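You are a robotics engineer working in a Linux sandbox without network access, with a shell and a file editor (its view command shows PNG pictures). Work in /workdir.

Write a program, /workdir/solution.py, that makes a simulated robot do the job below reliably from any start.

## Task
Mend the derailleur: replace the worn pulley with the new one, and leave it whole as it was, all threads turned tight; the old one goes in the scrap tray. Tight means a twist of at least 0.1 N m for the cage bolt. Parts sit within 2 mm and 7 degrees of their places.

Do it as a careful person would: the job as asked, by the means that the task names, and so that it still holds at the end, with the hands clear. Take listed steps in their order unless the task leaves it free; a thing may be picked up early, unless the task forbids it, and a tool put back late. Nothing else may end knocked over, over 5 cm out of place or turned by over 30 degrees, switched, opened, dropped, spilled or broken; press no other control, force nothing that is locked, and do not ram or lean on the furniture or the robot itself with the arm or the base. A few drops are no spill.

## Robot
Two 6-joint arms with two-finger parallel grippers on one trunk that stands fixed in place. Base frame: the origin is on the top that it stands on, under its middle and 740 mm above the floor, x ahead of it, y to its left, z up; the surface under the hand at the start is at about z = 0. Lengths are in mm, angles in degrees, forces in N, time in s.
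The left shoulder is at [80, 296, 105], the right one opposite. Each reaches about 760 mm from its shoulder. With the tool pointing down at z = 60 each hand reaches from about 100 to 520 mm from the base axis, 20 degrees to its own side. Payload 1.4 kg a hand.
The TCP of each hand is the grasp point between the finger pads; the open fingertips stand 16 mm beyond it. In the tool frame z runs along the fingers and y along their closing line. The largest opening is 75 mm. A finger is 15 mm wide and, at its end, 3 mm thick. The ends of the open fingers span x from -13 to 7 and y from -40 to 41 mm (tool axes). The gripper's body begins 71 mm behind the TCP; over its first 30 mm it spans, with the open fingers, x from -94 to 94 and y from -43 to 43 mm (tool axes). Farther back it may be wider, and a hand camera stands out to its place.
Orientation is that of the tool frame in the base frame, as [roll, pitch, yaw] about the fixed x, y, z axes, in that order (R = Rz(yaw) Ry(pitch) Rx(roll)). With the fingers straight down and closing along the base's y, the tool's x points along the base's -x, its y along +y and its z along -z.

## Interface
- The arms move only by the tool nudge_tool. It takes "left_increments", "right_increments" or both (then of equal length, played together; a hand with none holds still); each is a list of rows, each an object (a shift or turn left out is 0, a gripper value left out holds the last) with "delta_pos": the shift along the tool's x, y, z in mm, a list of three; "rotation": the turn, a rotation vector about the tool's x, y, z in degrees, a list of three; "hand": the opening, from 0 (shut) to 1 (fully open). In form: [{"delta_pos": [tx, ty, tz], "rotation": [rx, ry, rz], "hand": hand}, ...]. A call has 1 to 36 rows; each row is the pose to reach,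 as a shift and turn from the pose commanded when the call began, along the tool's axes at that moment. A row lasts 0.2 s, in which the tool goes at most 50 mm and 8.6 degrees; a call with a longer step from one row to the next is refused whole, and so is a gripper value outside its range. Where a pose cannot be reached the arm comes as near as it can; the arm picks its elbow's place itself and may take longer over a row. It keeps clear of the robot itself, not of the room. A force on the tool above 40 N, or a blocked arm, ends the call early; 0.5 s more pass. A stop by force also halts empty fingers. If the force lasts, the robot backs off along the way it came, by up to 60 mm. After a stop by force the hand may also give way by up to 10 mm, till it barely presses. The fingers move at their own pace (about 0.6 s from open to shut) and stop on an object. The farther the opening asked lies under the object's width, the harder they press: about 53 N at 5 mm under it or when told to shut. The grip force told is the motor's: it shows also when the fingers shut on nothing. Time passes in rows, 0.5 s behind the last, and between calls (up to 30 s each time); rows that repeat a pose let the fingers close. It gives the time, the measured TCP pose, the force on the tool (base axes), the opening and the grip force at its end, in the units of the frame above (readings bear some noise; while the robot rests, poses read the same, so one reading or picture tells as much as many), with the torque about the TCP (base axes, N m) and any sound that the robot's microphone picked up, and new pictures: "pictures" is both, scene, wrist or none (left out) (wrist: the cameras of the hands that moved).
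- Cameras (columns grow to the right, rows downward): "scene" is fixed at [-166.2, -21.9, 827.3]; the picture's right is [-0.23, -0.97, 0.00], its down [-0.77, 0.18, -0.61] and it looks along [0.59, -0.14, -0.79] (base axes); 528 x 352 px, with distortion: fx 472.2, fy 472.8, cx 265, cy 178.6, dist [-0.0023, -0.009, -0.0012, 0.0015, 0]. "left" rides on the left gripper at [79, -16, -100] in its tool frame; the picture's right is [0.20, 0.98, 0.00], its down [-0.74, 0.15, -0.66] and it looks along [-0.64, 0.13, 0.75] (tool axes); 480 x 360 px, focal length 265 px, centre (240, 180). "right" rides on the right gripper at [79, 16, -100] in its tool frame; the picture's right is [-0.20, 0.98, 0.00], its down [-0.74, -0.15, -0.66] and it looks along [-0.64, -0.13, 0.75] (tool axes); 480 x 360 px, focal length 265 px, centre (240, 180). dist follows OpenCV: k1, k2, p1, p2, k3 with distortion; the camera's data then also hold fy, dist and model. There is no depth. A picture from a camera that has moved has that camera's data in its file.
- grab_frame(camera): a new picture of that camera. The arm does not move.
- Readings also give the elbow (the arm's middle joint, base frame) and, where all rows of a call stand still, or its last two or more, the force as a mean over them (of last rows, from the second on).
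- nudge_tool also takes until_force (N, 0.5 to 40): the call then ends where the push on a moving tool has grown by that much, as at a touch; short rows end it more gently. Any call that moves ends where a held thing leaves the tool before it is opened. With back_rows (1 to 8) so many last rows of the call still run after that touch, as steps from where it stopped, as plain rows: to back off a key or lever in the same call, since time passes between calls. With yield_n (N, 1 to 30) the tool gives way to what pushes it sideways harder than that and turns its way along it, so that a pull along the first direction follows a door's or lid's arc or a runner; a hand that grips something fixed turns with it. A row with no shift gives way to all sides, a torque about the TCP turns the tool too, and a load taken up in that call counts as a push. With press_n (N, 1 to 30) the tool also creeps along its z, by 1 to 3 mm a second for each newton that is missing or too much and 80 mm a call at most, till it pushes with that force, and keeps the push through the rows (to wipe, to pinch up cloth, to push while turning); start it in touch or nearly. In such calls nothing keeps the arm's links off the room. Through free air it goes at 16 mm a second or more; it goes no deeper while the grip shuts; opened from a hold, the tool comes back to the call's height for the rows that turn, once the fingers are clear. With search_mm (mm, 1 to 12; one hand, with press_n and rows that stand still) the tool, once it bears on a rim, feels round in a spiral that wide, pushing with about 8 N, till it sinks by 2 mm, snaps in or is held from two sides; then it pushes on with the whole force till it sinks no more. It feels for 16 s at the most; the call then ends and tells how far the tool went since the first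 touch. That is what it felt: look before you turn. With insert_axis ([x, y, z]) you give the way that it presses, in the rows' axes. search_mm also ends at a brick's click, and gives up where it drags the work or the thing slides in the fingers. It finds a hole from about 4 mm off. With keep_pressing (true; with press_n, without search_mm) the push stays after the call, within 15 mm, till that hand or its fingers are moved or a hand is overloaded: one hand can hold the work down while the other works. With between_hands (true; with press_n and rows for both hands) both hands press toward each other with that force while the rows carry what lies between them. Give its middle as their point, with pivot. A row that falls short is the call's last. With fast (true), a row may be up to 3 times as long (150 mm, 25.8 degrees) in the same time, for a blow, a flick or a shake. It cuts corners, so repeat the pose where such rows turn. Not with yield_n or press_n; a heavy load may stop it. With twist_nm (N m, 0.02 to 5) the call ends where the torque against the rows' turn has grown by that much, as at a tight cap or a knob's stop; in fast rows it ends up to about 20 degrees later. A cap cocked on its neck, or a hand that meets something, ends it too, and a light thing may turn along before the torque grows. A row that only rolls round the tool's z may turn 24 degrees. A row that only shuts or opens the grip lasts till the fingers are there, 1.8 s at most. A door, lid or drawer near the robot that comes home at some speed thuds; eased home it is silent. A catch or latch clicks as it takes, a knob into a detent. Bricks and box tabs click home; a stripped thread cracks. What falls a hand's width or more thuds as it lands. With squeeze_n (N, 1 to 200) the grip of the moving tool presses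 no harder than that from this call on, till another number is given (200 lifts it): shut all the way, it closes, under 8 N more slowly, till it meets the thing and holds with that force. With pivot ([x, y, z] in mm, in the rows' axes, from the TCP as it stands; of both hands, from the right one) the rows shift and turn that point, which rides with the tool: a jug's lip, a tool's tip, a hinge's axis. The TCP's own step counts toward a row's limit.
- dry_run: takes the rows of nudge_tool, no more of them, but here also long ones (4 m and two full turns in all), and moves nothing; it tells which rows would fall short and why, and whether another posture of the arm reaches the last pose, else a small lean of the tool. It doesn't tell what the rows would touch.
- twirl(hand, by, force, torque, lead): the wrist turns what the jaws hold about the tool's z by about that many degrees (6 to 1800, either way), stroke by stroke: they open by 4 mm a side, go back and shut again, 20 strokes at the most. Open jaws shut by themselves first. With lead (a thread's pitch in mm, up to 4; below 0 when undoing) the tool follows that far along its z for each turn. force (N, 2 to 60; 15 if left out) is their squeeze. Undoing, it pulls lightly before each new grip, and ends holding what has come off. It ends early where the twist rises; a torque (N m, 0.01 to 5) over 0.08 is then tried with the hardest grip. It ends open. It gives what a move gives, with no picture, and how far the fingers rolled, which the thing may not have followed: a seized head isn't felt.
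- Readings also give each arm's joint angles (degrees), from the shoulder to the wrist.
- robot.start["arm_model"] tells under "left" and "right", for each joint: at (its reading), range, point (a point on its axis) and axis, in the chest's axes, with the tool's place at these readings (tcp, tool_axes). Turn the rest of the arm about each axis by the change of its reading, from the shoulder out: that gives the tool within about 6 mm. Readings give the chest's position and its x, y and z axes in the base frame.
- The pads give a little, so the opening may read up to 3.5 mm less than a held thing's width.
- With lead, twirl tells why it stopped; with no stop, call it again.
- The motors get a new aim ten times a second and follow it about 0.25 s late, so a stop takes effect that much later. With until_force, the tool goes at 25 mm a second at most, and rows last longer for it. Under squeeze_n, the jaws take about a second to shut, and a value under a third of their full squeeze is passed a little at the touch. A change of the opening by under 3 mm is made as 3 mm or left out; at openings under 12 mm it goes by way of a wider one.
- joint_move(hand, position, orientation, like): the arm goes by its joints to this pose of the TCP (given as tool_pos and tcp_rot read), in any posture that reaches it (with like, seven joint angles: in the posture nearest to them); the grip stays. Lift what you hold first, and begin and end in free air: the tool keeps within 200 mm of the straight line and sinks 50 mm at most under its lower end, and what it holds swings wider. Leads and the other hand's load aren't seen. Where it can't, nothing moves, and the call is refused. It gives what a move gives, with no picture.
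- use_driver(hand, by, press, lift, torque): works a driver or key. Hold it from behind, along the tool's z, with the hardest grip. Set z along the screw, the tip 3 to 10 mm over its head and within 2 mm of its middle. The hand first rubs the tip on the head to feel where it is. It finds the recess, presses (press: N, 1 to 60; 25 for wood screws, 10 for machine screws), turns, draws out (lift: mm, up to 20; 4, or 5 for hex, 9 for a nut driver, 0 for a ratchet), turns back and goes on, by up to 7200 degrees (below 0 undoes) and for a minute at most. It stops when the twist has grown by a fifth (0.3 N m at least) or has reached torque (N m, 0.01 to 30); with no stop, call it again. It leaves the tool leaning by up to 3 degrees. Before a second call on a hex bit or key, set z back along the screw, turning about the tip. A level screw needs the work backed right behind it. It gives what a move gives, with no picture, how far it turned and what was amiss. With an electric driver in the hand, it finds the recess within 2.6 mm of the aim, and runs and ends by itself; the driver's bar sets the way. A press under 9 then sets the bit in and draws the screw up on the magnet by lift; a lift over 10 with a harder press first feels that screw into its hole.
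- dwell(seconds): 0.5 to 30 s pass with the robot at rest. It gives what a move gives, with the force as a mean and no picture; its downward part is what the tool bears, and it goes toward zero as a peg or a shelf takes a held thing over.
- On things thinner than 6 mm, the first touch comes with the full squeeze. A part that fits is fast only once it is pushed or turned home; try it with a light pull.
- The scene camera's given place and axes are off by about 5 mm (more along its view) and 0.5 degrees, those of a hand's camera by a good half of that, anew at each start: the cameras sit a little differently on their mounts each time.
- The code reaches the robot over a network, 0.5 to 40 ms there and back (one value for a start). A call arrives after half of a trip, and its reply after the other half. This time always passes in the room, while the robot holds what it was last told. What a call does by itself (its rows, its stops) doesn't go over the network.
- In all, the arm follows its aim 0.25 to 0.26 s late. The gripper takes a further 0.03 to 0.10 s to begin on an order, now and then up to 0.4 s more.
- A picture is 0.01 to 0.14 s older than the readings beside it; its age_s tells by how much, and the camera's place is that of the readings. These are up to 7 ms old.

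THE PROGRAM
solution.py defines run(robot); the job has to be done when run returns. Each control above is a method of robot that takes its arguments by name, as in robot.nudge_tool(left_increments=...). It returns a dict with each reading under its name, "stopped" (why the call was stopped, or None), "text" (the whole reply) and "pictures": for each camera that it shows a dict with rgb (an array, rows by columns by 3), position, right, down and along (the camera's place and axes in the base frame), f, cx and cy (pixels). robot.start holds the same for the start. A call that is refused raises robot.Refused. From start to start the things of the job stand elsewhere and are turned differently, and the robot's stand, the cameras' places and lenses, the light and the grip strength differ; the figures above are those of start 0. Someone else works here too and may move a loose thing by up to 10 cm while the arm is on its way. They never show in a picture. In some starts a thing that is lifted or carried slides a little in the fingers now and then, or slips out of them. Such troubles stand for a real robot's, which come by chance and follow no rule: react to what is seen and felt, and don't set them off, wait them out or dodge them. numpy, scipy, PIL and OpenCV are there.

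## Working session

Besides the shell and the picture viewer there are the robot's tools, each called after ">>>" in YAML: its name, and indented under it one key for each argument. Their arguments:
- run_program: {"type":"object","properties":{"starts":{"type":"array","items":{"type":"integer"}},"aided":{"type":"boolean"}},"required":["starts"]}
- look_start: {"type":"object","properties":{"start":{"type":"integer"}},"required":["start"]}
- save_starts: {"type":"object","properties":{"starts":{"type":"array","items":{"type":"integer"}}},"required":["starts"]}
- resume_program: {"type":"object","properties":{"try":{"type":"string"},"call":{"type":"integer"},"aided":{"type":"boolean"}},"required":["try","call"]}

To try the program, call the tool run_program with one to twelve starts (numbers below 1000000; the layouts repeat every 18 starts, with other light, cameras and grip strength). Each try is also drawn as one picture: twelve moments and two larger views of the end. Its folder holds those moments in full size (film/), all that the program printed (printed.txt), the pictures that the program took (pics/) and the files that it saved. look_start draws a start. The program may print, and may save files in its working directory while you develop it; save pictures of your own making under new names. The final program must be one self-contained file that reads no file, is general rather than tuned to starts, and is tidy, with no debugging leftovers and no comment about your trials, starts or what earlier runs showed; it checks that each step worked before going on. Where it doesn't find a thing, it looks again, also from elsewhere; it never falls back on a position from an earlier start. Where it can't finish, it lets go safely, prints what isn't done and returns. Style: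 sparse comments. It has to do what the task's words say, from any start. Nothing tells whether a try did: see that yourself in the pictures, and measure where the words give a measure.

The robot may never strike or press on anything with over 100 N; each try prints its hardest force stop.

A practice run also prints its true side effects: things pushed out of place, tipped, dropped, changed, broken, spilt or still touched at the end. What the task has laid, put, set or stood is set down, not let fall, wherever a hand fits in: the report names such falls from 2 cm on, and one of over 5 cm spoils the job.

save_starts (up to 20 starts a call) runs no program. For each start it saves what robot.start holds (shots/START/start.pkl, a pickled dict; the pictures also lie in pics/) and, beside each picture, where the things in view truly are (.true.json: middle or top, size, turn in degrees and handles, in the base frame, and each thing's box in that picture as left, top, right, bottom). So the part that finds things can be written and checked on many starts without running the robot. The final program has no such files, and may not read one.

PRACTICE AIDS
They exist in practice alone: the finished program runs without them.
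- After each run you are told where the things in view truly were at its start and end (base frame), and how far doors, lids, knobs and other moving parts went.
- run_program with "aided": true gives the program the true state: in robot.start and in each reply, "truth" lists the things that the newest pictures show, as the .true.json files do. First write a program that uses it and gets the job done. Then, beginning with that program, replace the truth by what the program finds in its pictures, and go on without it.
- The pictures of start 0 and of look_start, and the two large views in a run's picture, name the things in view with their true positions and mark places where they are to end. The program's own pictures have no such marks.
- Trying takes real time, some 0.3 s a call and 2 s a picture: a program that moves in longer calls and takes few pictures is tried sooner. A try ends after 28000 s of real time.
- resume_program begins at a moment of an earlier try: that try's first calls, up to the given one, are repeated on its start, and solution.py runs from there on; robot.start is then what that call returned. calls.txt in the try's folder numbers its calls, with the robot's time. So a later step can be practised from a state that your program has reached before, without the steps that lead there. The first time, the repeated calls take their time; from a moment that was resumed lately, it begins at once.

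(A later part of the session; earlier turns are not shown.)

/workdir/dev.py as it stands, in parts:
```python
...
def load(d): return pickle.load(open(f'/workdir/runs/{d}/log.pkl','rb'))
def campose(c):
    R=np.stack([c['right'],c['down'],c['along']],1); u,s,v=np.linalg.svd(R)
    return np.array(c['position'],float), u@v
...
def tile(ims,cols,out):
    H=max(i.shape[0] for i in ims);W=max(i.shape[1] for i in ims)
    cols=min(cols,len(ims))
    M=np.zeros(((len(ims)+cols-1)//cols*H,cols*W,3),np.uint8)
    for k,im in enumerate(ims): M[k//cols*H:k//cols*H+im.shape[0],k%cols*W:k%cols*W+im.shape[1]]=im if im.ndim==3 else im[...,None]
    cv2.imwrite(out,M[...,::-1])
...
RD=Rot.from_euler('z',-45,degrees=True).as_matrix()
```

View /workdir/tmp/m.png

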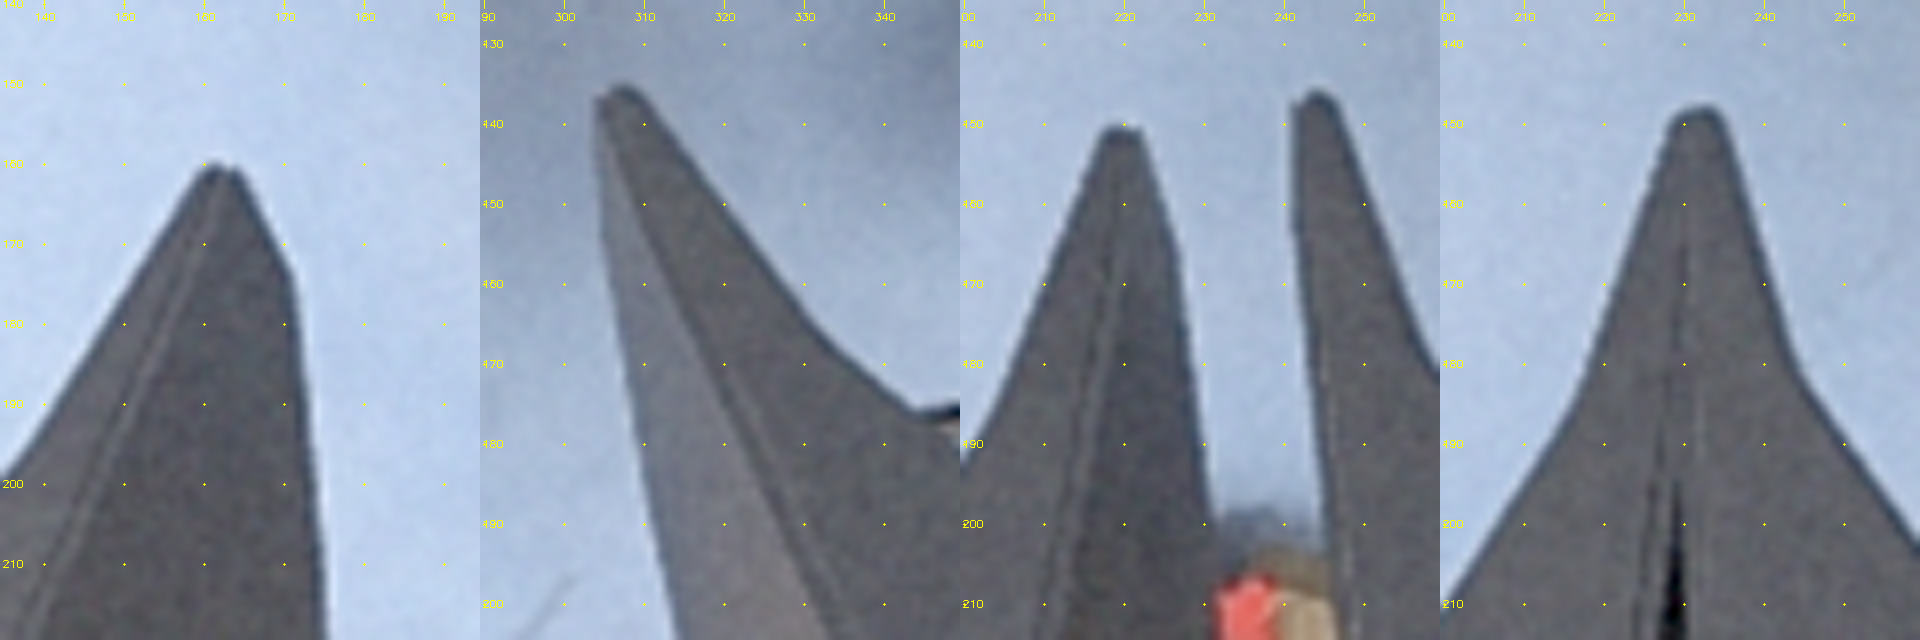

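View /workdir/tmp/m2.png

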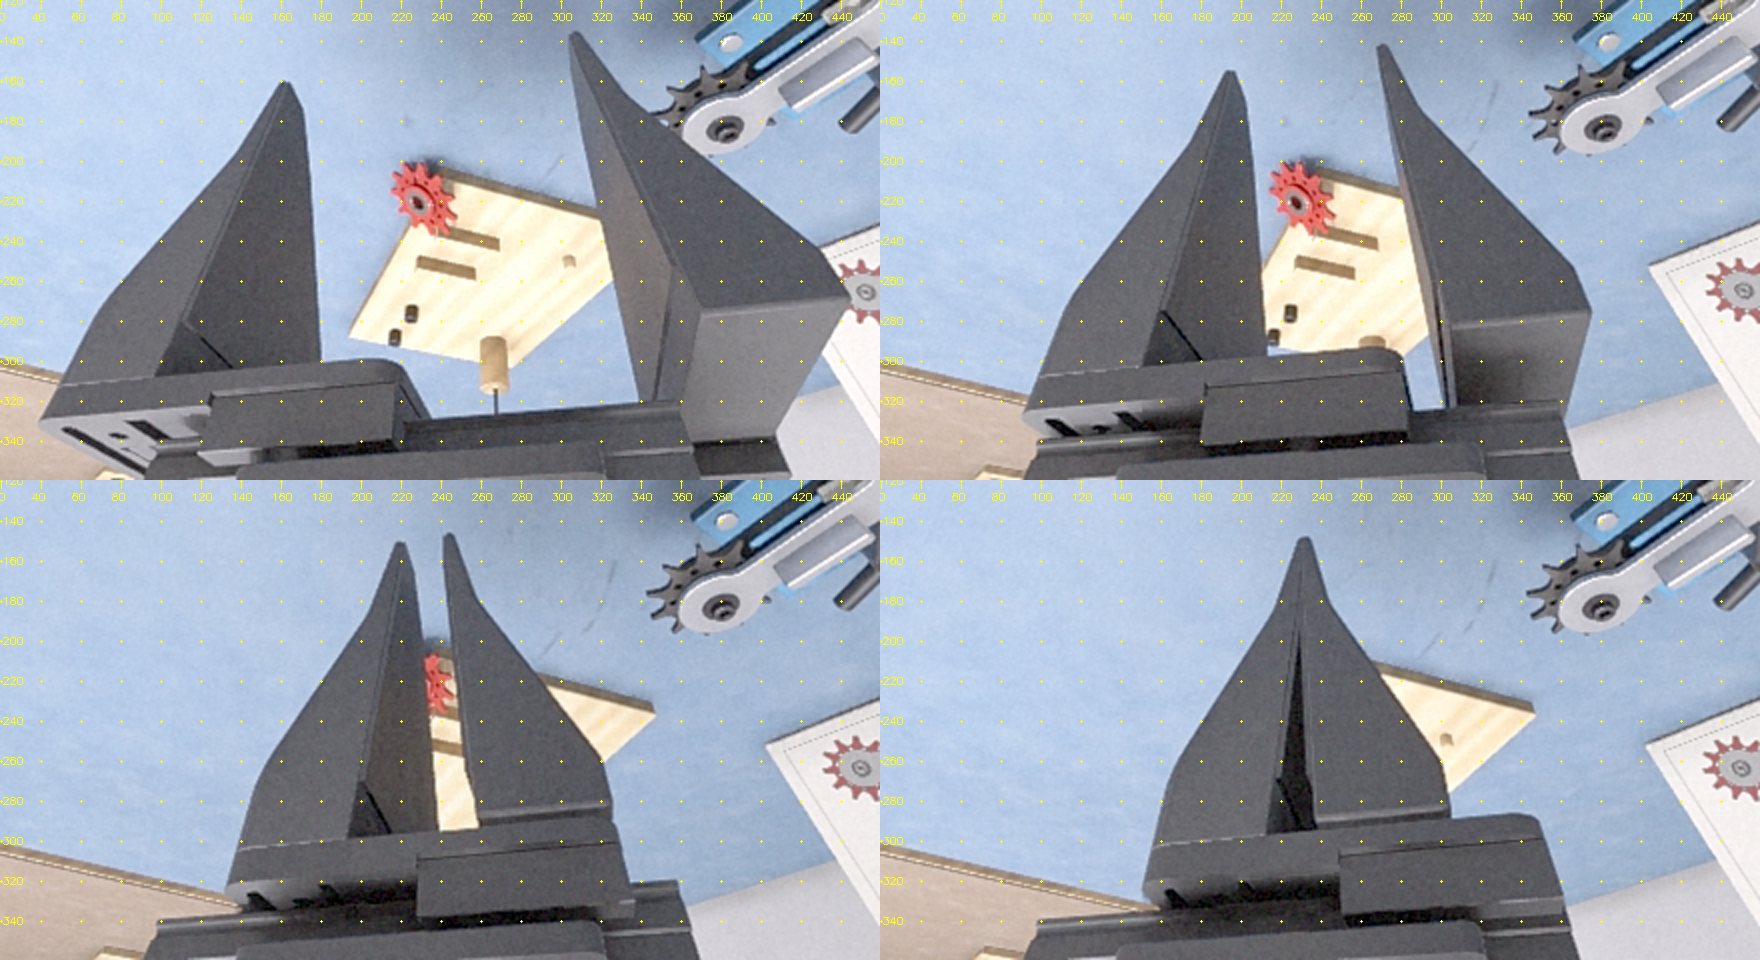

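```bash
cd /workdir; cat > tmp/t1.py <<'EOF'
import sys; sys.path.insert(0,'/workdir')
from dev import *
L=load('004_start3'); V=[r for r in L if 'right' in r['pictures']][8:]
O=np.array([341.2,-273.2,0])
def cam(i): return RD.T@(campose(V[i]['pictures']['right'])[0]-O)
sh={0:(0,-2,0),9:(-3,-1,0),21:(2,-2,0),12:(-2,-2,0)}
def tri(obs):
    A=0;b=0
    for i,P in obs:
        c=cam(i);d=np.array(P)-c;d/=np.linalg.norm(d);c=c+sh[i];M=np.eye(3)-np.outer(d,d);A=A+M;b=b+M@c
    return np.linalg.solve(A,b)
print(tri([(0,(27,70.5,5)),(9,(13,55.5,76)),(21,(32,56,76))]))
print(tri([(0,(58,22.5,5)),(12,(62,33,5))]),tri([(0,(-41,25,5)),(9,(-38,2.5,76)),(12,(-38,41,5))]),tri([(9,(32,42,76)),(21,(73,42.5,76)),(12,(65,96,5))]))
print(tri([(0,(-18,10,55)),(9,(-15,11,76))]))
# fingers
Rc=np.array([[-0.2021,0.9794,0],[-0.7383,-0.1524,-0.657],[-0.6434,-0.1328,0.7539]]).T
pc=np.array([79,16,-100.])
def ftri(obs,s):
    A=0;b=0
    for w,u,v in obs:
        d=Rc@[(u+.5-240)/265.2,(v+.5-180)/265.2,1];d/=np.linalg.norm(d);c=pc-[0,s*w/2,0];M=np.eye(3)-np.outer(d,d);A=A+M;b=b+M@c
    return np.linalg.solve(A,b)
print('L tip',ftri([(75,161.5,160),(10.1,219,150.2)],-1),'far',ftri([(75,171,174),(10.1,226.5,166)],-1))
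print('R tip',ftri([(75,307.5,135.3),(10.1,244.3,146)],1))
print('L',ftri([(75,140,194),(0,217,184)],-1),ftri([(75,66,278),(0,168,257)],-1),ftri([(75,50,311),(0,158,303)],-1),ftri([(75,180,300),(10.1,239,294)],-1))
print('R',ftri([(75,331,166),(0,244.5,181)],1),ftri([(75,425,241),(0,298,258)],1),ftri([(75,443,266),(0,304,280)],1),ftri([(75,370,274),(0,236,288)],1))
EOF
python3 tmp/t1.py
```

```text
[19.21 74.1  49.9 ]
[56.45 23.47 14.17] [-38.69  27.41  18.31] [60.61 87.16 10.58]
[-17.29  14.15  67.71]
L tip [ 2.13 -5.93 16.37] far [-8.35 -4.38 15.91]
R tip [ 2.52 -2.28 15.5 ]
L [  2.4  -10.3  -10.24] [  8.41 -22.13 -52.46] [  4.17 -24.9  -63.37] [-54.23  -6.71 -34.93]
R [  2.73   2.46 -11.63] [  3.59  19.17 -53.01] [  3.78  19.69 -60.94] [  6.01  -0.12 -62.36]
```

```bash
cd /workdir; cat > edges.py <<'EOF'
import numpy as np, cv2
from scipy.spatial.transform import Rotation as Rot

def prep(rgb, sigma=0.7):
    return cv2.GaussianBlur(rgb.astype(np.float32), (0, 0), sigma)

def sample(img, uv):
    m = (uv - 0.5).astype(np.float32)
    return cv2.remap(img, m[..., 0], m[..., 1], cv2.INTER_CUBIC, borderMode=cv2.BORDER_REPLICATE)

def measure(img, uv, nrm, w, reach):
    """offset along nrm to the best edge whose colour step (inside minus outside) lies along w"""
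    s = np.arange(-reach - 1, reach + 1.01, 0.5)
    tan = nrm[:, ::-1] * [1, -1]
    pts = uv[:, None] + s[None, :, None] * nrm[:, None]
    prof = sum(sample(img, pts + k * tan[:, None]) for k in (-0.7, 0, 0.7)) / 3
    v = np.einsum('nsc,nc->ns', prof, w)
    g = (v[:, :-2] - v[:, 2:])
    s = s[1:-1]
    sc = g * np.exp(-0.5 * (s / (reach * 0.9)) ** 2)
    peak = (g[:, 1:-1] >= g[:, :-2]) & (g[:, 1:-1] >= g[:, 2:])
    sc = np.where(peak, sc[:, 1:-1], 0)
    i = sc.argmax(1) + 1
    n = np.arange(len(uv))
    a, b, c = g[n, i - 1], g[n, i], g[n, i + 1]
    off = s[i] + 0.25 * (a - c) / np.minimum(a - 2 * b + c, -1e-6)
    return np.clip(off, -reach - 1, reach + 1), np.where(sc.max(1) > 0, b, 0)

def poly(V, n, closed=False, trim=0.0):
    V = np.asarray(V, float)
    if closed: V = np.vstack([V, V[:1]])
    if np.isscalar(n): n = [n] * (len(V) - 1)
    P, T = [], []
    for a, b, k in zip(V[:-1], V[1:], n):
        if k == 0: continue
        t = trim + (1 - 2 * trim) * (np.arange(k) + 0.5) / k
        P.append(a + t[:, None] * (b - a)); T.append(np.tile((b - a) / np.linalg.norm(b - a), (k, 1)))
    return np.vstack(P), np.vstack(T)

def circle(x, y, z, r, n, a0=0, a1=360):
    a = np.radians(a0 + (a1 - a0) * (np.arange(n) + 0.5) / n)
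    return np.c_[x + r * np.cos(a), y + r * np.sin(a), np.full(n, z)], np.c_[-np.sin(a), np.cos(a), np.zeros(n)]

def pr(P, p, R, f=265.2, k1=0., c=(240., 180.)):
    q = (P - p) @ R
    x = q[:, :2] / q[:, 2:]
    return c + f * x * (1 + k1 * (x ** 2).sum(1, keepdims=True))

def normals(P, T, p, R):
    d = pr(P + 0.1 * T, p, R) - pr(P, p, R)
    d /= np.linalg.norm(d, axis=1, keepdims=True) + 1e-12
    return np.c_[-d[:, 1], d[:, 0]]
EOF
cat > tmp/fing.py <<'EOF'
import sys; sys.path.insert(0,'/workdir')
from dev import *
from edges import *
from scipy.optimize import least_squares
from scipy.sparse import lil_matrix
Rc=np.array([[-0.2021,0.9794,0],[-0.7383,-0.1524,-0.657],[-0.6434,-0.1328,0.7539]]).T
u,s,v=np.linalg.svd(Rc);Rc=u@v
pc=np.array([79,16,-100.])
views=[]
for i in range(18):
    d=pickle.load(open(f'shots/{i}/start.pkl','rb')); views.append((i,d['right_width'],prep(d['pictures']['right']['rgb']),d))
for st in (1,3):
    for r in [r for r in load(f'004_start{st}') if 'right' in r['pictures']][1:8]: views.append((st,r['right_width'],prep(r['pictures']['right']['rgb']),r))
# per finger: far-root, far tip, near inner tip, near outer tip, knee, shoulder
th0=np.array([[[-54,-2.5,-35],[-8.4,0,16],[2.2,0,16],[2.2,-2.5,16],[2.4,-6,-10],[6,-18,-52]],
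              [[-54,2.5,-35],[-8.4,0,16],[2.2,0,16],[2.2,2.5,16],[2.4,6,-10],[6,22,-52]]],float)
def model(th,w):
    Ps,Ts=[],[]
    for k,s in enumerate((-1,1)):
        V=th[k]+[0,s*w/2,0]
        far=(s<0 and w>15) or w>50
        n=[40*far,6*far,2*(w>8),14,24]
        V=V.copy(); V[0]=V[1]+.7*(V[0]-V[1])
        P,T=poly(V,n,trim=.08); Ps.append(P);Ts.append(T*s)
    return np.vstack(Ps),np.vstack(Ts)
W=np.array([-1/3.]*3)
def cam(m): return pc+m[:3],Rc@Rot.from_rotvec(np.radians(m[3:6])).as_matrix()
M=np.zeros((18,7))
for st,w,img,_ in views[:18]:
    P,T=model(th0,w);best=[]
    for dx in np.arange(-8,8.1,1):
        for dy in np.arange(-8,8.1,1):
            p=pc+Rc@[dx,dy,0];uv=pr(P,p,Rc);n=normals(P,T,p,Rc)
            g=(sample(img,(uv+1.5*n)[None])-sample(img,(uv-1.5*n)[None]))[0].mean(1)
            best.append((np.clip(g,-30,30).sum(),dx,dy))
    b=max(best);M[st,:3]=Rc@[b[1],b[2],0]
th=th0.copy()
for it,reach in enumerate((5,4,3,2,1.5,1.5)):
    obs=[]
    for st,w,img,_ in views:
        P,T=model(th,w);p,R=cam(M[st]);uv=pr(P,p,R);n=normals(P,T,p,R)
        off,g=measure(img,uv,n,np.tile(W,(len(P),1)),reach)
        obs.append((uv+off[:,None]*n,n,g>8))
    def res(x):
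        th=x[:36].reshape(2,6,3);M=x[36:].reshape(18,7);o=[]
        for (st,w,img,_),(m,n,ok) in zip(views,obs):
            P,T=model(th,w);p,R=cam(M[st]);e=(((pr(P,p,R)-m)*n).sum(1)-M[st,6])*ok/.2
            o.append(e/np.sqrt(np.sqrt(1+(e/2)**2)))
        o.append((M/[2.5,2.5,2.5,.3,.3,.3,.3]).ravel());o.append(((th-th0)/5).ravel())
        o.append((th[0,1:4]*[1,-1,1]-th[1,1:4]).ravel()/.1);o.append((th[:,1:4,2]-th[:,1:4,2].mean()).ravel()/.2)
        return np.concatenate(o)
    s=least_squares(res,np.r_[th.ravel(),M.ravel()],max_nfev=4);th=s.x[:36].reshape(2,6,3);M=s.x[36:].reshape(18,7)
    print(it,s.cost,len(s.fun),np.median(abs(s.fun))*.2)
print(th)
for i in range(18):
    d=views[i][3];c=d['pictures']['right'];p,R=campose(c);Rt=Rot.from_euler('xyz',d['right_tcp_rot'],degrees=True).as_matrix()
    print(i,M[i],Rt.T@(p-d['right_tool_pos'])-pc,Rot.from_matrix(Rc.T@Rt.T@R).as_rotvec(degrees=True))
print(M.mean(0),M.std(0))
ims=[]
for k in (0,5,18,20,21,22):
    st,w,img,_=views[k];P,T=model(th,w);p,R=cam(M[st]);o=cv2.resize(np.clip(img,0,255).astype(np.uint8),None,fx=2,fy=2)
    for u in pr(P,p,R): cv2.circle(o,tuple((u*2).astype(int).tolist()),1,(255,0,0),-1)
    ims.append(o[240:600,120:880])
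tile(ims,2,'tmp/m.png')
pickle.dump((th,M),open('tmp/fing.pkl','wb'))
EOF
time python3 tmp/fing.py
```

```text
0 5135.351680388359 5121 0.0
1 4561.996685974795 5121 0.0
2 3447.2822843622107 5121 0.0
3 1797.6306882596723 5121 0.0
4 1324.341464788662 5121 0.0
5 1231.8312247993197 5121 0.0
[[[-68.44  -6.24 -10.55]
  [-16.66  -3.51  15.51]
  [  7.11   5.39  15.52]
  [ -4.87  -7.53  15.51]
  [ -6.55  -6.09   8.54]
  [ 14.33   1.15 -50.59]]

 [[-30.74  32.17 -24.83]
  [-16.66   3.61  15.48]
  [  7.12  -5.38  15.52]
  [ -4.88   7.41  15.54]
  [ 13.06   1.51 -20.91]
  [  0.7   24.85 -47.66]]]
0 [-3.37 -6.96 -1.82  0.09 -0.12  0.22  0.19] [-0.19 -1.11 -0.52] [-0.01 -0.02 -0.11]
1 [-4.91 -3.52  0.45 -0.21 -1.75  0.06  0.48] [-1.24 -1.16 -0.44] [ 0.05 -0.    0.06]
2 [ 7.7  -3.82  4.89  1.07  1.07 -0.22 -0.21] [-1.16 -0.32 -0.43] [ 0.08 -0.01  0.13]
3 [-2.71 -7.58 -3.6  -0.09  1.01  0.34  0.85] [ 0.94 -0.26 -0.45] [ 0.04 -0.02  0.05]
4 [ 5.33  5.94 -6.9   0.25 -0.25  0.39 -0.37] [ 0.09 -1.48 -0.61] [-0.03 -0.01  0.01]
5 [-3.15  8.33  6.89 -0.1  -0.18 -0.17  0.03] [-1.14  1.75 -0.53] [0.14 0.02 0.11]
6 [ 0.83  6.66 -0.69 -0.07 -0.23 -0.1   0.05] [-1.64 -0.95 -0.55] [ 0.11 -0.01  0.01]
7 [-2.32 12.61  0.27 -0.87 -0.17 -0.29  0.17] [ 0.78  1.45 -0.45] [ 0.01 -0.03  0.02]
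8 [ 1.19 -7.66 -2.11 -0.04 -0.35 -0.06 -0.06] [ 0.06 -1.32 -0.02] [-0.04 -0.02  0.12]
9 [ 0.13  0.32  0.01  0.    0.01 -0.   -0.  ] [ 1.45  0.52 -0.6 ] [-0.01  0.01  0.14]
10 [-2.19 -4.35 -3.3  -0.03 -0.03  0.28  0.47] [-1.1  -0.75 -0.45] [ 0.06 -0.06 -0.05]
11 [ 4.63 -5.38  4.62 -0.2  -0.38  0.    0.51] [ 1.14 -0.25 -0.45] [-0.03  0.   -0.05]
12 [-7.74  9.   -1.27 -0.22 -0.73  0.06 -0.19] [ 0.94  0.63 -0.4 ] [-0.04 -0.04  0.01]
13 [ 0.78  7.31 -0.81  0.2   0.91  0.18 -0.19] [ 0.56  0.94 -0.29] [ 0.08 -0.01  0.08]
14 [ 6.3  -1.81 -2.03  0.75  1.03  0.39 -0.54] [-1.61  0.35 -0.21] [ 0.07  0.01 -0.04]
15 [-4.71 -1.93 -3.79 -1.66 -1.81 -0.27 -0.07] [-1.91 -0.27 -0.44] [ 0.07 -0.07  0.01]
16 [-5.    6.75  1.27  0.07  0.82  0.11 -0.11] [-1.45  0.85 -0.51] [ 0.02  0.03 -0.06]
17 [11.02 -4.24 -3.35  0.9   0.92  0.01 -0.83] [-1.6   1.01 -0.35] [ 0.06 -0.03  0.05]
[ 0.1   0.54 -0.63 -0.01 -0.01  0.05  0.01] [4.96 6.44 3.33 0.59 0.85 0.21 0.39]
real	0m35.848s
user	0m35.918s
sys	0m0.582s
```

View /workdir/tmp/m.png

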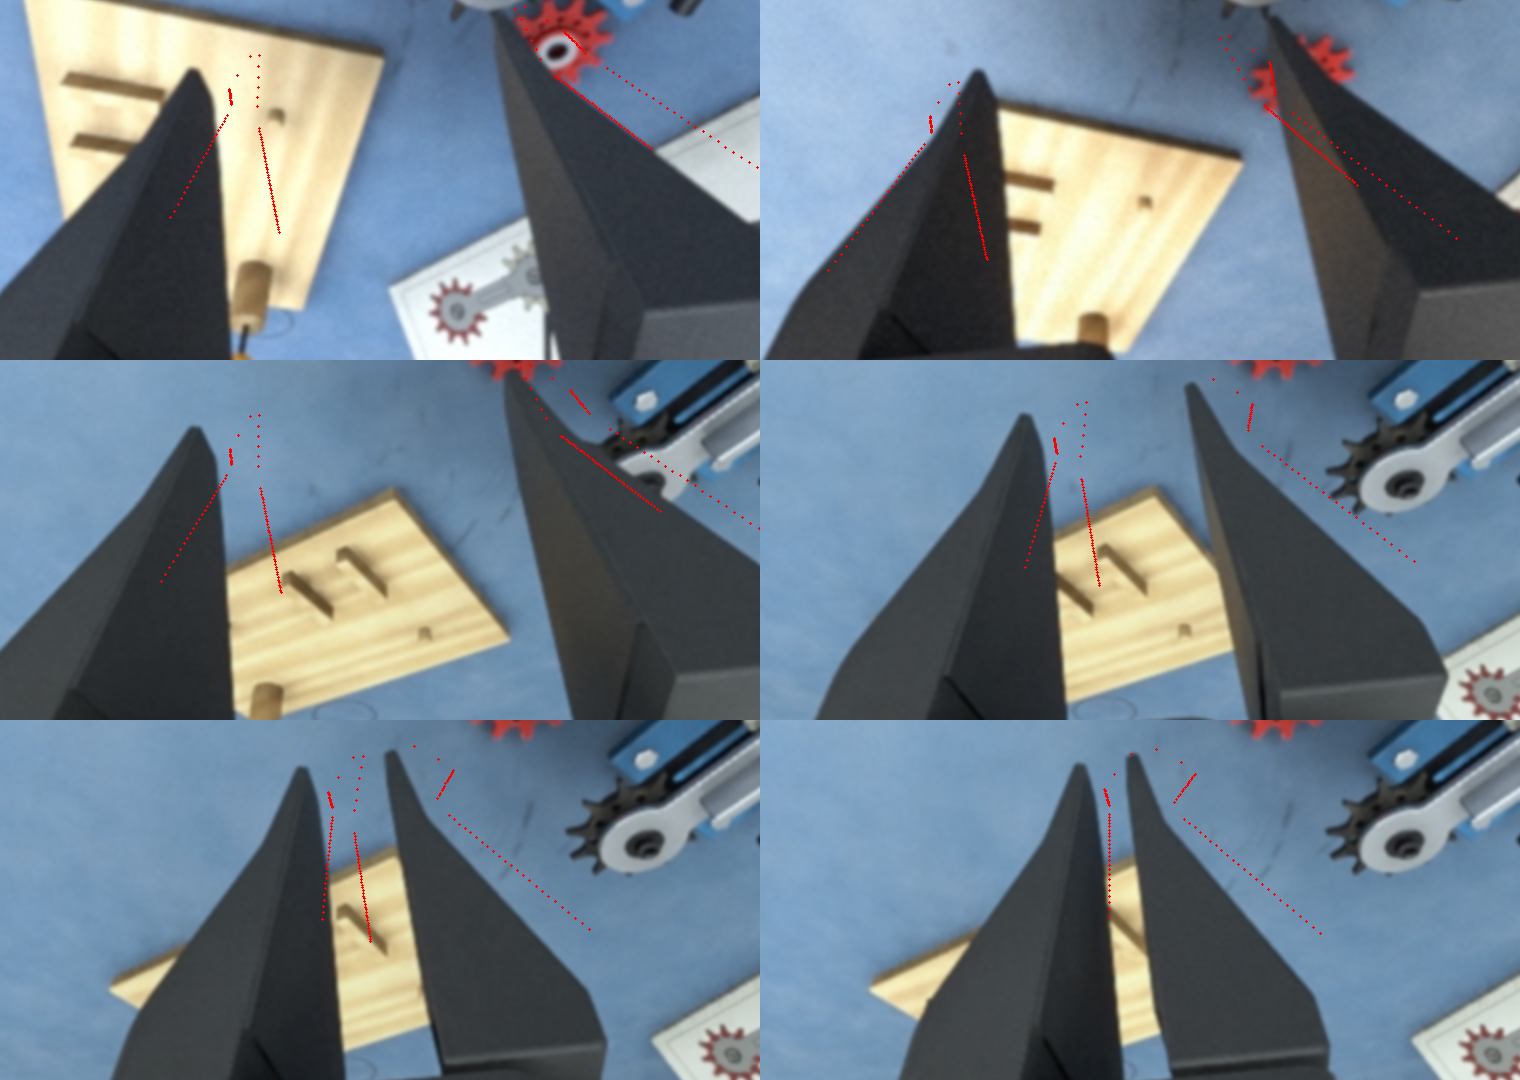

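```bash
cd /workdir; sed -i 's/Ts.append(T\*s)/Ts.append(-T*s)/' tmp/fing.py; time python3 tmp/fing.py
```

```text
0 5695.573597391332 5121 0.12805109267011194
1 3860.514179340106 5121 0.09408818859886478
2 3560.4748583532264 5121 0.09041031494115317
3 2928.0946347198756 5121 0.09116303474848793
4 1975.507538306905 5121 0.08290201279724312
5 1804.6076391842419 5121 0.08206355968297556
[[[-51.38  -1.87 -37.28]
  [ -6.44  -0.08  15.28]
  [  5.35  -0.16  15.9 ]
  [  6.16  -2.61  16.05]
  [  6.24  -7.4  -11.16]
  [  6.52 -23.38 -49.81]]

 [[-50.79   1.86 -37.46]
  [ -6.76  -0.14  15.18]
  [  5.52   0.31  15.96]
  [  6.12   2.67  16.18]
  [  6.17   7.51 -11.44]
  [  6.24  23.91 -50.88]]]
0 [-2.78  2.71  4.28 -0.24  0.33 -0.08 -0.09] [-0.19 -1.11 -0.52] [-0.01 -0.02 -0.11]
1 [-6.17  1.24  5.87  0.3   0.    0.22 -0.15] [-1.24 -1.16 -0.44] [ 0.05 -0.    0.06]
2 [ 0.39 -1.58  4.78  0.13  0.37 -0.11 -0.29] [-1.16 -0.32 -0.43] [ 0.08 -0.01  0.13]
3 [ 4.22  3.86 -0.22 -0.04  0.14 -0.12 -0.17] [ 0.94 -0.26 -0.45] [ 0.04 -0.02  0.05]
4 [-4.43  0.33  4.22  0.01  0.13 -0.07 -0.06] [ 0.09 -1.48 -0.61] [-0.03 -0.01  0.01]
5 [ 1.09 -0.95 -0.94 -0.03  0.1   0.29  0.13] [-1.14  1.75 -0.53] [0.14 0.02 0.11]
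6 [-2.41 -0.7   2.37  0.41 -0.07  0.12 -0.2 ] [-1.64 -0.95 -0.55] [ 0.11 -0.01  0.01]
7 [ 0.24  0.87 -1.21  0.38  0.09  0.17 -0.2 ] [ 0.78  1.45 -0.45] [ 0.01 -0.03  0.02]
8 [-0.76 -1.39 -3.8   0.02 -0.02 -0.1  -0.13] [ 0.06 -1.32 -0.02] [-0.04 -0.02  0.12]
9 [-5.44 -0.62  3.09 -0.18 -0.   -0.23 -0.2 ] [ 1.45  0.52 -0.6 ] [-0.01  0.01  0.14]
10 [ 2.68  3.11 -3.05  0.04  0.16  0.1   0.04] [-1.1  -0.75 -0.45] [ 0.06 -0.06 -0.05]
11 [ 2.95  2.72 -3.74 -0.1   0.09 -0.26 -0.13] [ 1.14 -0.25 -0.45] [-0.03  0.   -0.05]
12 [-2.63 -0.91 -0.8   0.07  0.23  0.11 -0.2 ] [ 0.94  0.63 -0.4 ] [-0.04 -0.04  0.01]
13 [ 1.02  2.65 -4.3   0.04 -0.19  0.39 -0.1 ] [ 0.56  0.94 -0.29] [ 0.08 -0.01  0.08]
14 [ 0.15  0.26 -1.13 -0.18  0.16 -0.17 -0.21] [-1.61  0.35 -0.21] [ 0.07  0.01 -0.04]
15 [ 1.5  -1.91 -1.63  0.05  0.04  0.45 -0.05] [-1.91 -0.27 -0.44] [ 0.07 -0.07  0.01]
16 [ 3.43  1.8  -5.23  0.06  0.22  0.29 -0.04] [-1.45  0.85 -0.51] [ 0.02  0.03 -0.06]
17 [-1.09 -0.88  2.82  0.1   0.46 -0.06 -0.02] [-1.6   1.01 -0.35] [ 0.06 -0.03  0.05]
[-0.45  0.59  0.08  0.05  0.12  0.05 -0.12] [2.95 1.78 3.39 0.17 0.16 0.21 0.1 ]
real	0m41.220s
user	0m39.468s
sys	0m0.333s
```

View /workdir/tmp/m.png

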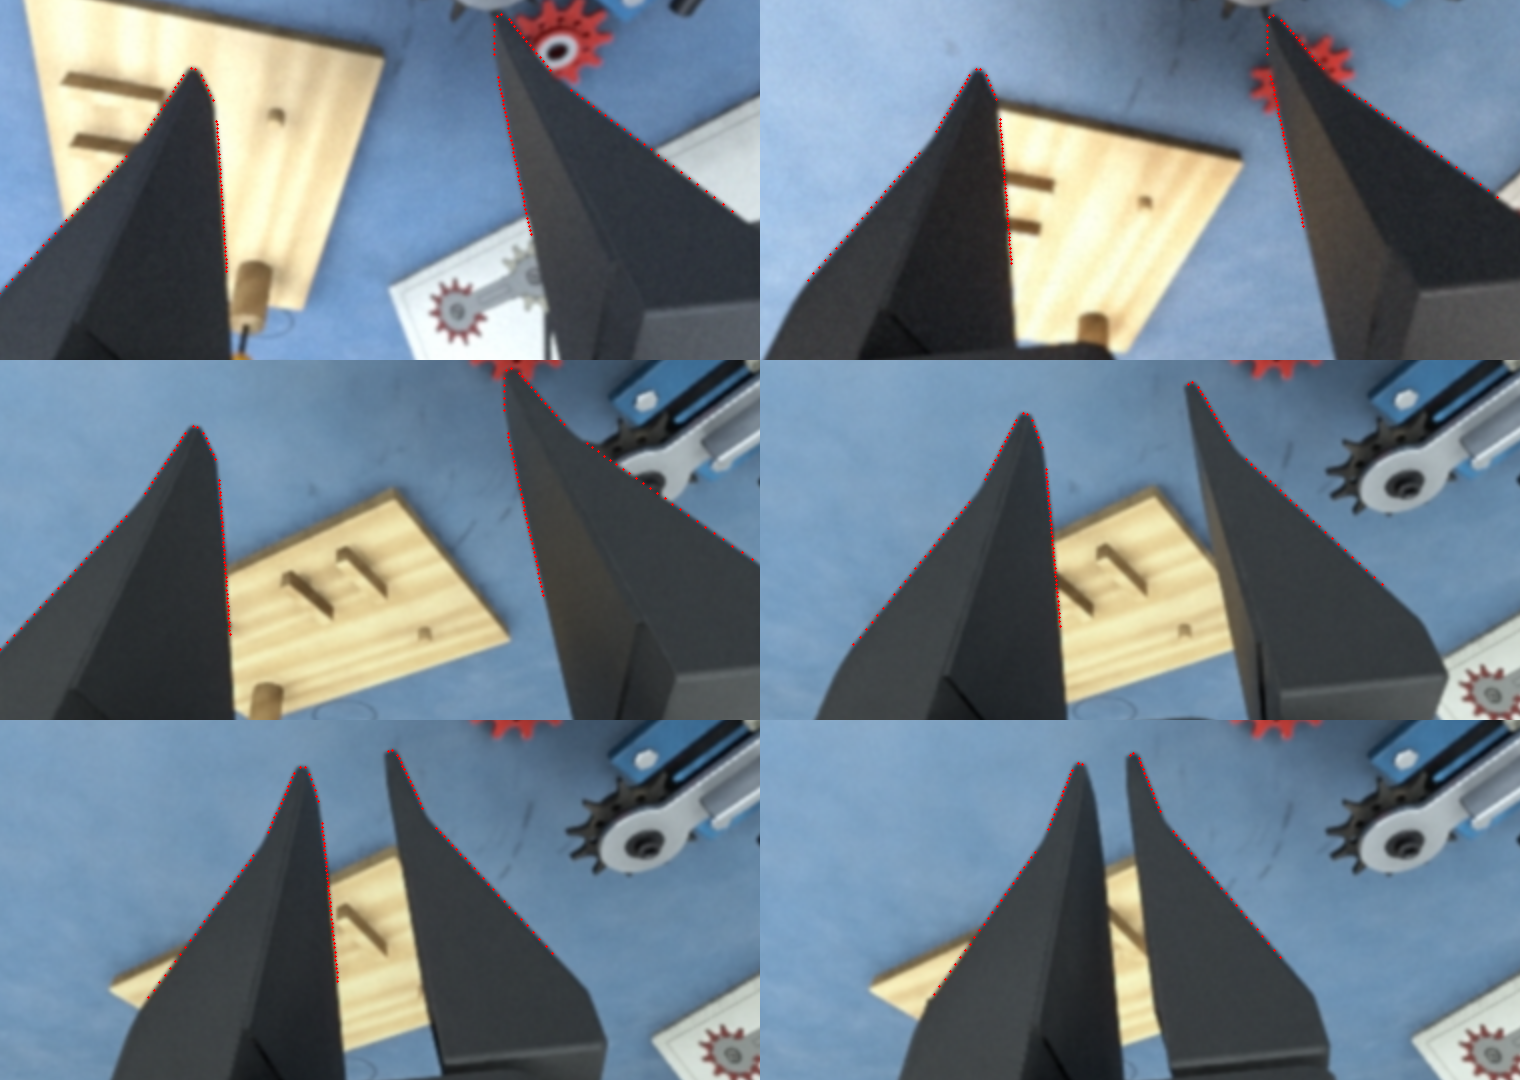

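```bash
cd /workdir; cat > tmp/der.py <<'EOF'
import sys; sys.path.insert(0,'/workdir')
from dev import *
from edges import *
from scipy.optimize import least_squares
from scipy.sparse import lil_matrix
thF,MF=pickle.load(open('tmp/fing.pkl','rb'))
Rc=np.array([[-0.2021,0.9794,0],[-0.7383,-0.1524,-0.657],[-0.6434,-0.1328,0.7539]]).T
u,s,v=np.linalg.svd(Rc);Rc=u@v
pc=np.array([79,16,-100.])
def fmask(st,w):
    m=np.zeros((360,480),np.uint8);p=pc+MF[st,:3]
    for k,s in enumerate((-1,1)):
        V=np.vstack([thF[k],[[6,s*26,-70],[-55,0,-60],[6,0,-62]]])+[0,s*w/2,0]
        for idx in ([0,1,2,3,4,8],[4,5,6,7,8,0]):
            cv2.fillConvexPoly(m,cv2.convexHull(np.round(pr(V[idx],p,Rc)).astype(np.int32)),1)
    m[290:]=1
    return cv2.dilate(m,np.ones((7,7)))
G=dict(rp=15.5,hw=8.,rf=6.5,zf=76.6,zg=69.,rt=25.,wt=1.5,rr=19.,wr=3.,rh=15.6,hr=1.5,ph=0.,phh=0.,
 kx=18.,ky=75.,kz=52.,kr=6.5,ka=0.,sx0=-40.,sx1=58.,sy0=25.,sy1=87.,sz=11.,sr=4.6,sa=0.,bx0=-49.,bx1=67.,by0=15.,by1=97.,bz=8.,px=-17.,py=14.,pz=60.,prr=14.,kr2=10.,kz2=48.,f=265.2,k1=0.,cx=240.,cy=180.,
 zw=69.,wt2=.6,rt2=25.,wr2=2.,ph2=0.)
names=list(G)
def hexa(x,y,z,r,a,n):
    t=np.radians(a+60*np.arange(6));return poly(np.c_[x+r/.866*np.cos(t),y+r/.866*np.sin(t),np.full(6,z)],n,True,.15)
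def teeth(x,z,rt,wt,rr,wr,ph):
    Ps,Ts=[],[]
    for k in range(11):
        R=Rot.from_euler('z',ph+k*360/11,degrees=True).as_matrix()
        P,T=poly([[rr,-wr,0],[rt,-wt,0],[rt,wt,0],[rr,wr,0]],[2,1,2],trim=.15);Ps.append(P@R.T+[x,0,z]);Ts.append(T@R.T)
    return np.vstack(Ps),np.vstack(Ts)
BR=[1/3.]*3;DK=[-1/3.]*3;BL=[-.7,0,.7]
def model(g):
    a=np.degrees(np.arcsin(8/15.5))+6;o=[]
    o+=[('plate',BR,*circle(0,0,76,g['rp'],30,a,360-a)),('plate',BR,*circle(72,0,76,g['rp'],30,a-180,180-a))]
    o+=[('waist',BR,*poly([[16,-g['hw'],76],[56,-g['hw'],76]],12)),('waist',BR,*poly([[56,g['hw'],76],[16,g['hw'],76]],12))]
    o+=[('flange',DK,*circle(x,0,g['zf'],g['rf'],20)) for x in (0,72)]
    o+=[('teeth',BR,*teeth(0,g['zg'],g['rt'],g['wt'],g['rr'],g['wr'],g['ph']))]
    o+=[('worn',DK,*teeth(72,g['zw'],g['rt2'],g['wt2'],g['rr'],g['wr2'],g['ph2']))]
    o+=[('knuckle',BR,*hexa(g['kx'],g['ky'],g['kz'],g['kr'],g['ka'],3))]
    o+=[('screw',[.6,.3,0],*hexa(g[x],g[y],g['sz'],g['sr'],g['sa'],2)) for x in('sx0','sx1') for y in ('sy0','sy1')]
    o+=[('base',[0,0,0],*poly([[g['bx0'],g['by0'],g['bz']],[g['bx1'],g['by0'],g['bz']],[g['bx1'],g['by1'],g['bz']],[g['bx0'],g['by1'],g['bz']]],14,True,.03))]
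    P=np.vstack([x[2] for x in o]);T=np.vstack([x[3] for x in o])
    return P,T,np.vstack([np.tile(x[1],(len(x[2]),1)) for x in o]),np.concatenate([[x[0]]*len(x[2]) for x in o])
def capsule(P,p,z,a,b,r):
    t=(z-P[:,2])/(p[2]-P[:,2]);Q=P[:,:2]+t[:,None]*(p[:2]-P[:,:2]);a=np.array(a,float);d=np.array(b)-a
    k=np.clip((Q-a)@d/(d@d+1e-9),0,1);return (t>1e-3)&(np.linalg.norm(Q-a-k[:,None]*d,axis=1)<r)
def hidden(P,p):
    h=np.zeros(len(P),bool)
    for z,a,b,r in [(75,(0,0),(0,0),16.3),(75,(72,0),(72,0),16.3),(75,(0,0),(72,0),9),(80,(25,0),(47,0),3.5),(84,(25,0),(47,0),3.5),(87,(25,0),(47,0),3.5),(81,(0,0),(0,0),4.3),(81,(72,0),(72,0),4.3),
        (64,(0,0),(0,0),25),(64,(72,0),(72,0),25),(60,(0,0),(72,0),11),(58,(-17,14),(-17,14),16),(45,(-17,14),(18,75),16),(32,(-17,14),(18,75),16),(20,(18,75),(18,75),13),(40,(18,75),(45,86),5)]:
        h|=capsule(P,p,z,a,b,r)
    return h
views=[]
for st,O in ((1,[341.1,-202.5,0]),(3,[341.1,-273.2,0])):
    for r in [r for r in load(f'004_start{st}') if 'right' in r['pictures']][8:]:
        c=r['pictures']['right'];p,R=campose(c);p=p+R@Rc.T@MF[st,:3]
        views.append(dict(st=st,r=r,img=prep(c['rgb']),p=RD.T@(p-O),R=RD.T@R,m=fmask(st,r['right_width']),O=np.array(O)))
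def cam(v,x): 
    Q=Rot.from_rotvec(np.radians(x[3:6])).as_matrix();c=np.array([36,0,76.])
    return c+Q@(v['p']-c)+x[:3],Q@v['R']
X=np.zeros((len(views),7))
P,T,W,N=model(G)
for i,v in enumerate(views):
    sel=np.isin(N,['plate','flange','waist']);uv=pr(P[sel],v['p'],v['R']);n=normals(P[sel],T[sel],v['p'],v['R']);best=[]
    for dx in range(-16,17):
        for dy in range(-16,17):
            q=uv+[dx,dy];g=((sample(v['img'],(q-1.5*n)[None])-sample(v['img'],(q+1.5*n)[None]))[0]*W[sel]).sum(1)
            best.append((np.clip(g,-60,60).sum(),dx,dy))
    b=max(best);d=(np.array([36,0,76])-v['p'])@v['R'][:,2];X[i,:3]=-v['R']@[b[1]*d/265,b[2]*d/265,0]
if len(sys.argv)>1: G2,X=pickle.load(open('tmp/der.pkl','rb'))[:2];G.update(G2)
g0=np.array([G[k] for k in names]);gv=g0.copy();ng=len(gv)
sig=np.array([.01 if k=='k1' else 10 if k in('ph','ka','sa','ph2') else 3 for k in names])
for it,reach in enumerate((7,6,5,4,3,2,1.5,1.5) if len(sys.argv)<2 else (3,2,1.5,1.5)):
    G=dict(zip(names,gv));P,T,W,N=model(G);obs=[]
    if len(sys.argv)<2 and it<4: sig[-9:-5]=1e-4
    else: sig[-9:-5]=[3,.01,1,1]
    for v,x in zip(views,X):
        p,R=cam(v,x);uv=pr(P,p,R,G['f'],G['k1'],(G['cx'],G['cy']));n=normals(P,T,p,R)
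        W2=W.copy();b=N=='base';W2[b]=[-.8,0,.4]
        off,g=measure(v['img'],uv,n,W2,reach);ij=np.clip(uv.astype(int),0,[479,359])
        out=np.c_[T[:,1],-T[:,0],0*T[:,0]];d=p-P;face=(out*d).sum(1)/d[:,2]
        ok=(g>7)&(v['m'][ij[:,1],ij[:,0]]==0)&(uv.min(1)>3)&(uv[:,0]<477)&~hidden(P,p)&((face<.08)|(N=='flange')|(it<3)&(len(sys.argv)<2))
        obs.append((uv+off[:,None]*n,n,ok));v['ok']=ok
    sc=max(.25,reach/5)
    def res(y,raw=False):
        G=dict(zip(names,y[:ng]));P,T,W,N=model(G);o=[];sg=np.sign(W.sum(1))
        for v,x,(m,n,ok) in zip(views,y[ng:].reshape(-1,7),obs):
            p,R=cam(v,x);e=((((pr(P,p,R,G['f'],G['k1'],(G['cx'],G['cy']))-m)*n).sum(1)+x[6]*sg)/sc)[ok]
            o.append(e*sc if raw else e/np.sqrt(1+(e/2.5)**2))
        if raw: return o
        o.append((y[ng:].reshape(-1,7)/[5,5,5,3,3,3,.15]).ravel());o.append((y[:ng]-g0)/sig)
        return np.concatenate(o)
    cnt=[o[2].sum() for o in obs];S=lil_matrix((sum(cnt)+X.size+ng,ng+X.size));a=0
    S[:sum(cnt),:ng]=1
    for i,c in enumerate(cnt): S[a:a+c,ng+7*i:ng+7*i+7]=1;a+=c
    for k in range(X.size): S[a+k,ng+k]=1
    for k in range(ng): S[a+X.size+k,k]=1
    from scipy.optimize._numdiff import approx_derivative,group_columns
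    S=S.tocsc();grp=group_columns(S);y=np.r_[gv,X.ravel()]
    for _ in range(3):
        J=approx_derivative(res,y,method='2-point',abs_step=1e-5,sparsity=(S,grp));H=(J.T@J).toarray()
        e=res(y);lam=1e-4
        while True:
            y2=y-np.linalg.solve(H+lam*np.diag(np.diag(H)),J.T@e)
            if (res(y2)**2).sum()<(e**2).sum() or lam>10: break
            lam*=10
        y=y2
    gv=y[:ng];X=y[ng:].reshape(-1,7);print(it,sum(cnt),np.median(abs(np.concatenate(res(y,True)))))
G=dict(zip(names,gv));sd=np.sqrt(np.diag(np.linalg.inv(H)))
print(', '.join(f'{k}={v:.3f}({s:.2f})' for (k,v),s in zip(G.items(),sd)))
E=np.concatenate(res(y,True));NN=np.concatenate([N[o[2]] for o in obs])
for k in np.unique(NN): print(k,(NN==k).sum(),np.median(E[NN==k]).round(2),np.median(abs(E[NN==k])).round(2))
P,T,W,N=model(G);ims=[]
for i in (0,4,9,13,18,24,31,36,45):
    v=views[i];p,R=cam(v,X[i]);uv=pr(P,p,R,G['f'],G['k1'],(G['cx'],G['cy']));o=cv2.resize(v['r']['pictures']['right']['rgb'],None,fx=3,fy=3,interpolation=cv2.INTER_CUBIC)
    for u,k in zip(uv,v['ok']): cv2.circle(o,tuple((u*3).astype(int).tolist()),1,(255,0,0) if k else (0,160,0),-1)
    c=np.clip((pr(np.array([[20,25,60.]]),p,R)[0]*3).astype(int)-[320,260],0,[800,500]);ims.append(o[c[1]:c[1]+520,c[0]:c[0]+640])
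tile(ims,3,'tmp/m.png')
pickle.dump((G,X,[dict(st=v['st'],r={k:w for k,w in v['r'].items() if k!='pictures'},cam=cam(v,x),O=v['O']) for v,x in zip(views,X)]),open('tmp/der.pkl','wb'))
EOF
time python3 tmp/der.py
```

```text
0 8513 0.6024183684461346
1 9083 0.30239361228123884
2 8844 0.2574146266844134
3 5127 0.16857560319126305
4 5086 0.15271927201089774
5 5129 0.15098540089327625
6 4871 0.12076216703517835
7 4968 0.12152014065010322
rp=14.684(0.02), hw=7.787(0.02), rf=6.655(0.01), zf=76.586(0.03), zg=68.526(0.05), rt=21.261(0.07), wt=-6.480(0.19), rr=18.635(1.21), wr=2.108(2.65), rh=15.600(3.00), hr=1.500(3.00), ph=0.092(0.06), phh=0.000(3.00), kx=18.007(0.04), ky=77.966(0.08), kz=47.256(0.11), kr=6.398(0.03), ka=30.010(0.54), sx0=-38.043(0.11), sx1=59.680(0.07), sy0=28.240(0.07), sy1=91.088(0.15), sz=10.135(0.17), sr=4.434(0.03), sa=27.778(0.83), bx0=-49.043(0.13), bx1=71.108(0.10), by0=16.846(0.08), by1=102.078(0.18), bz=6.616(0.20), px=-17.000(3.00), py=14.000(3.00), pz=60.000(3.00), prr=14.000(3.00), kr2=10.000(3.00), kz2=48.000(3.00), f=264.975(0.50), k1=-0.001(0.00), cx=240.203(0.24), cy=180.345(0.44), zw=72.204(0.09), wt2=3.479(0.07), rt2=23.288(0.06), wr2=4.257(0.21), ph2=0.087(0.07)
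base 549 -0.01 0.15
flange 1347 0.0 0.08
knuckle 311 0.0 0.1
plate 1055 -0.01 0.15
screw 514 -0.0 0.12
teeth 543 -0.01 0.15
waist 281 -0.01 0.15
worn 368 -0.06 0.49
real	0m16.050s
user	0m13.187s
sys	0m0.424s
```

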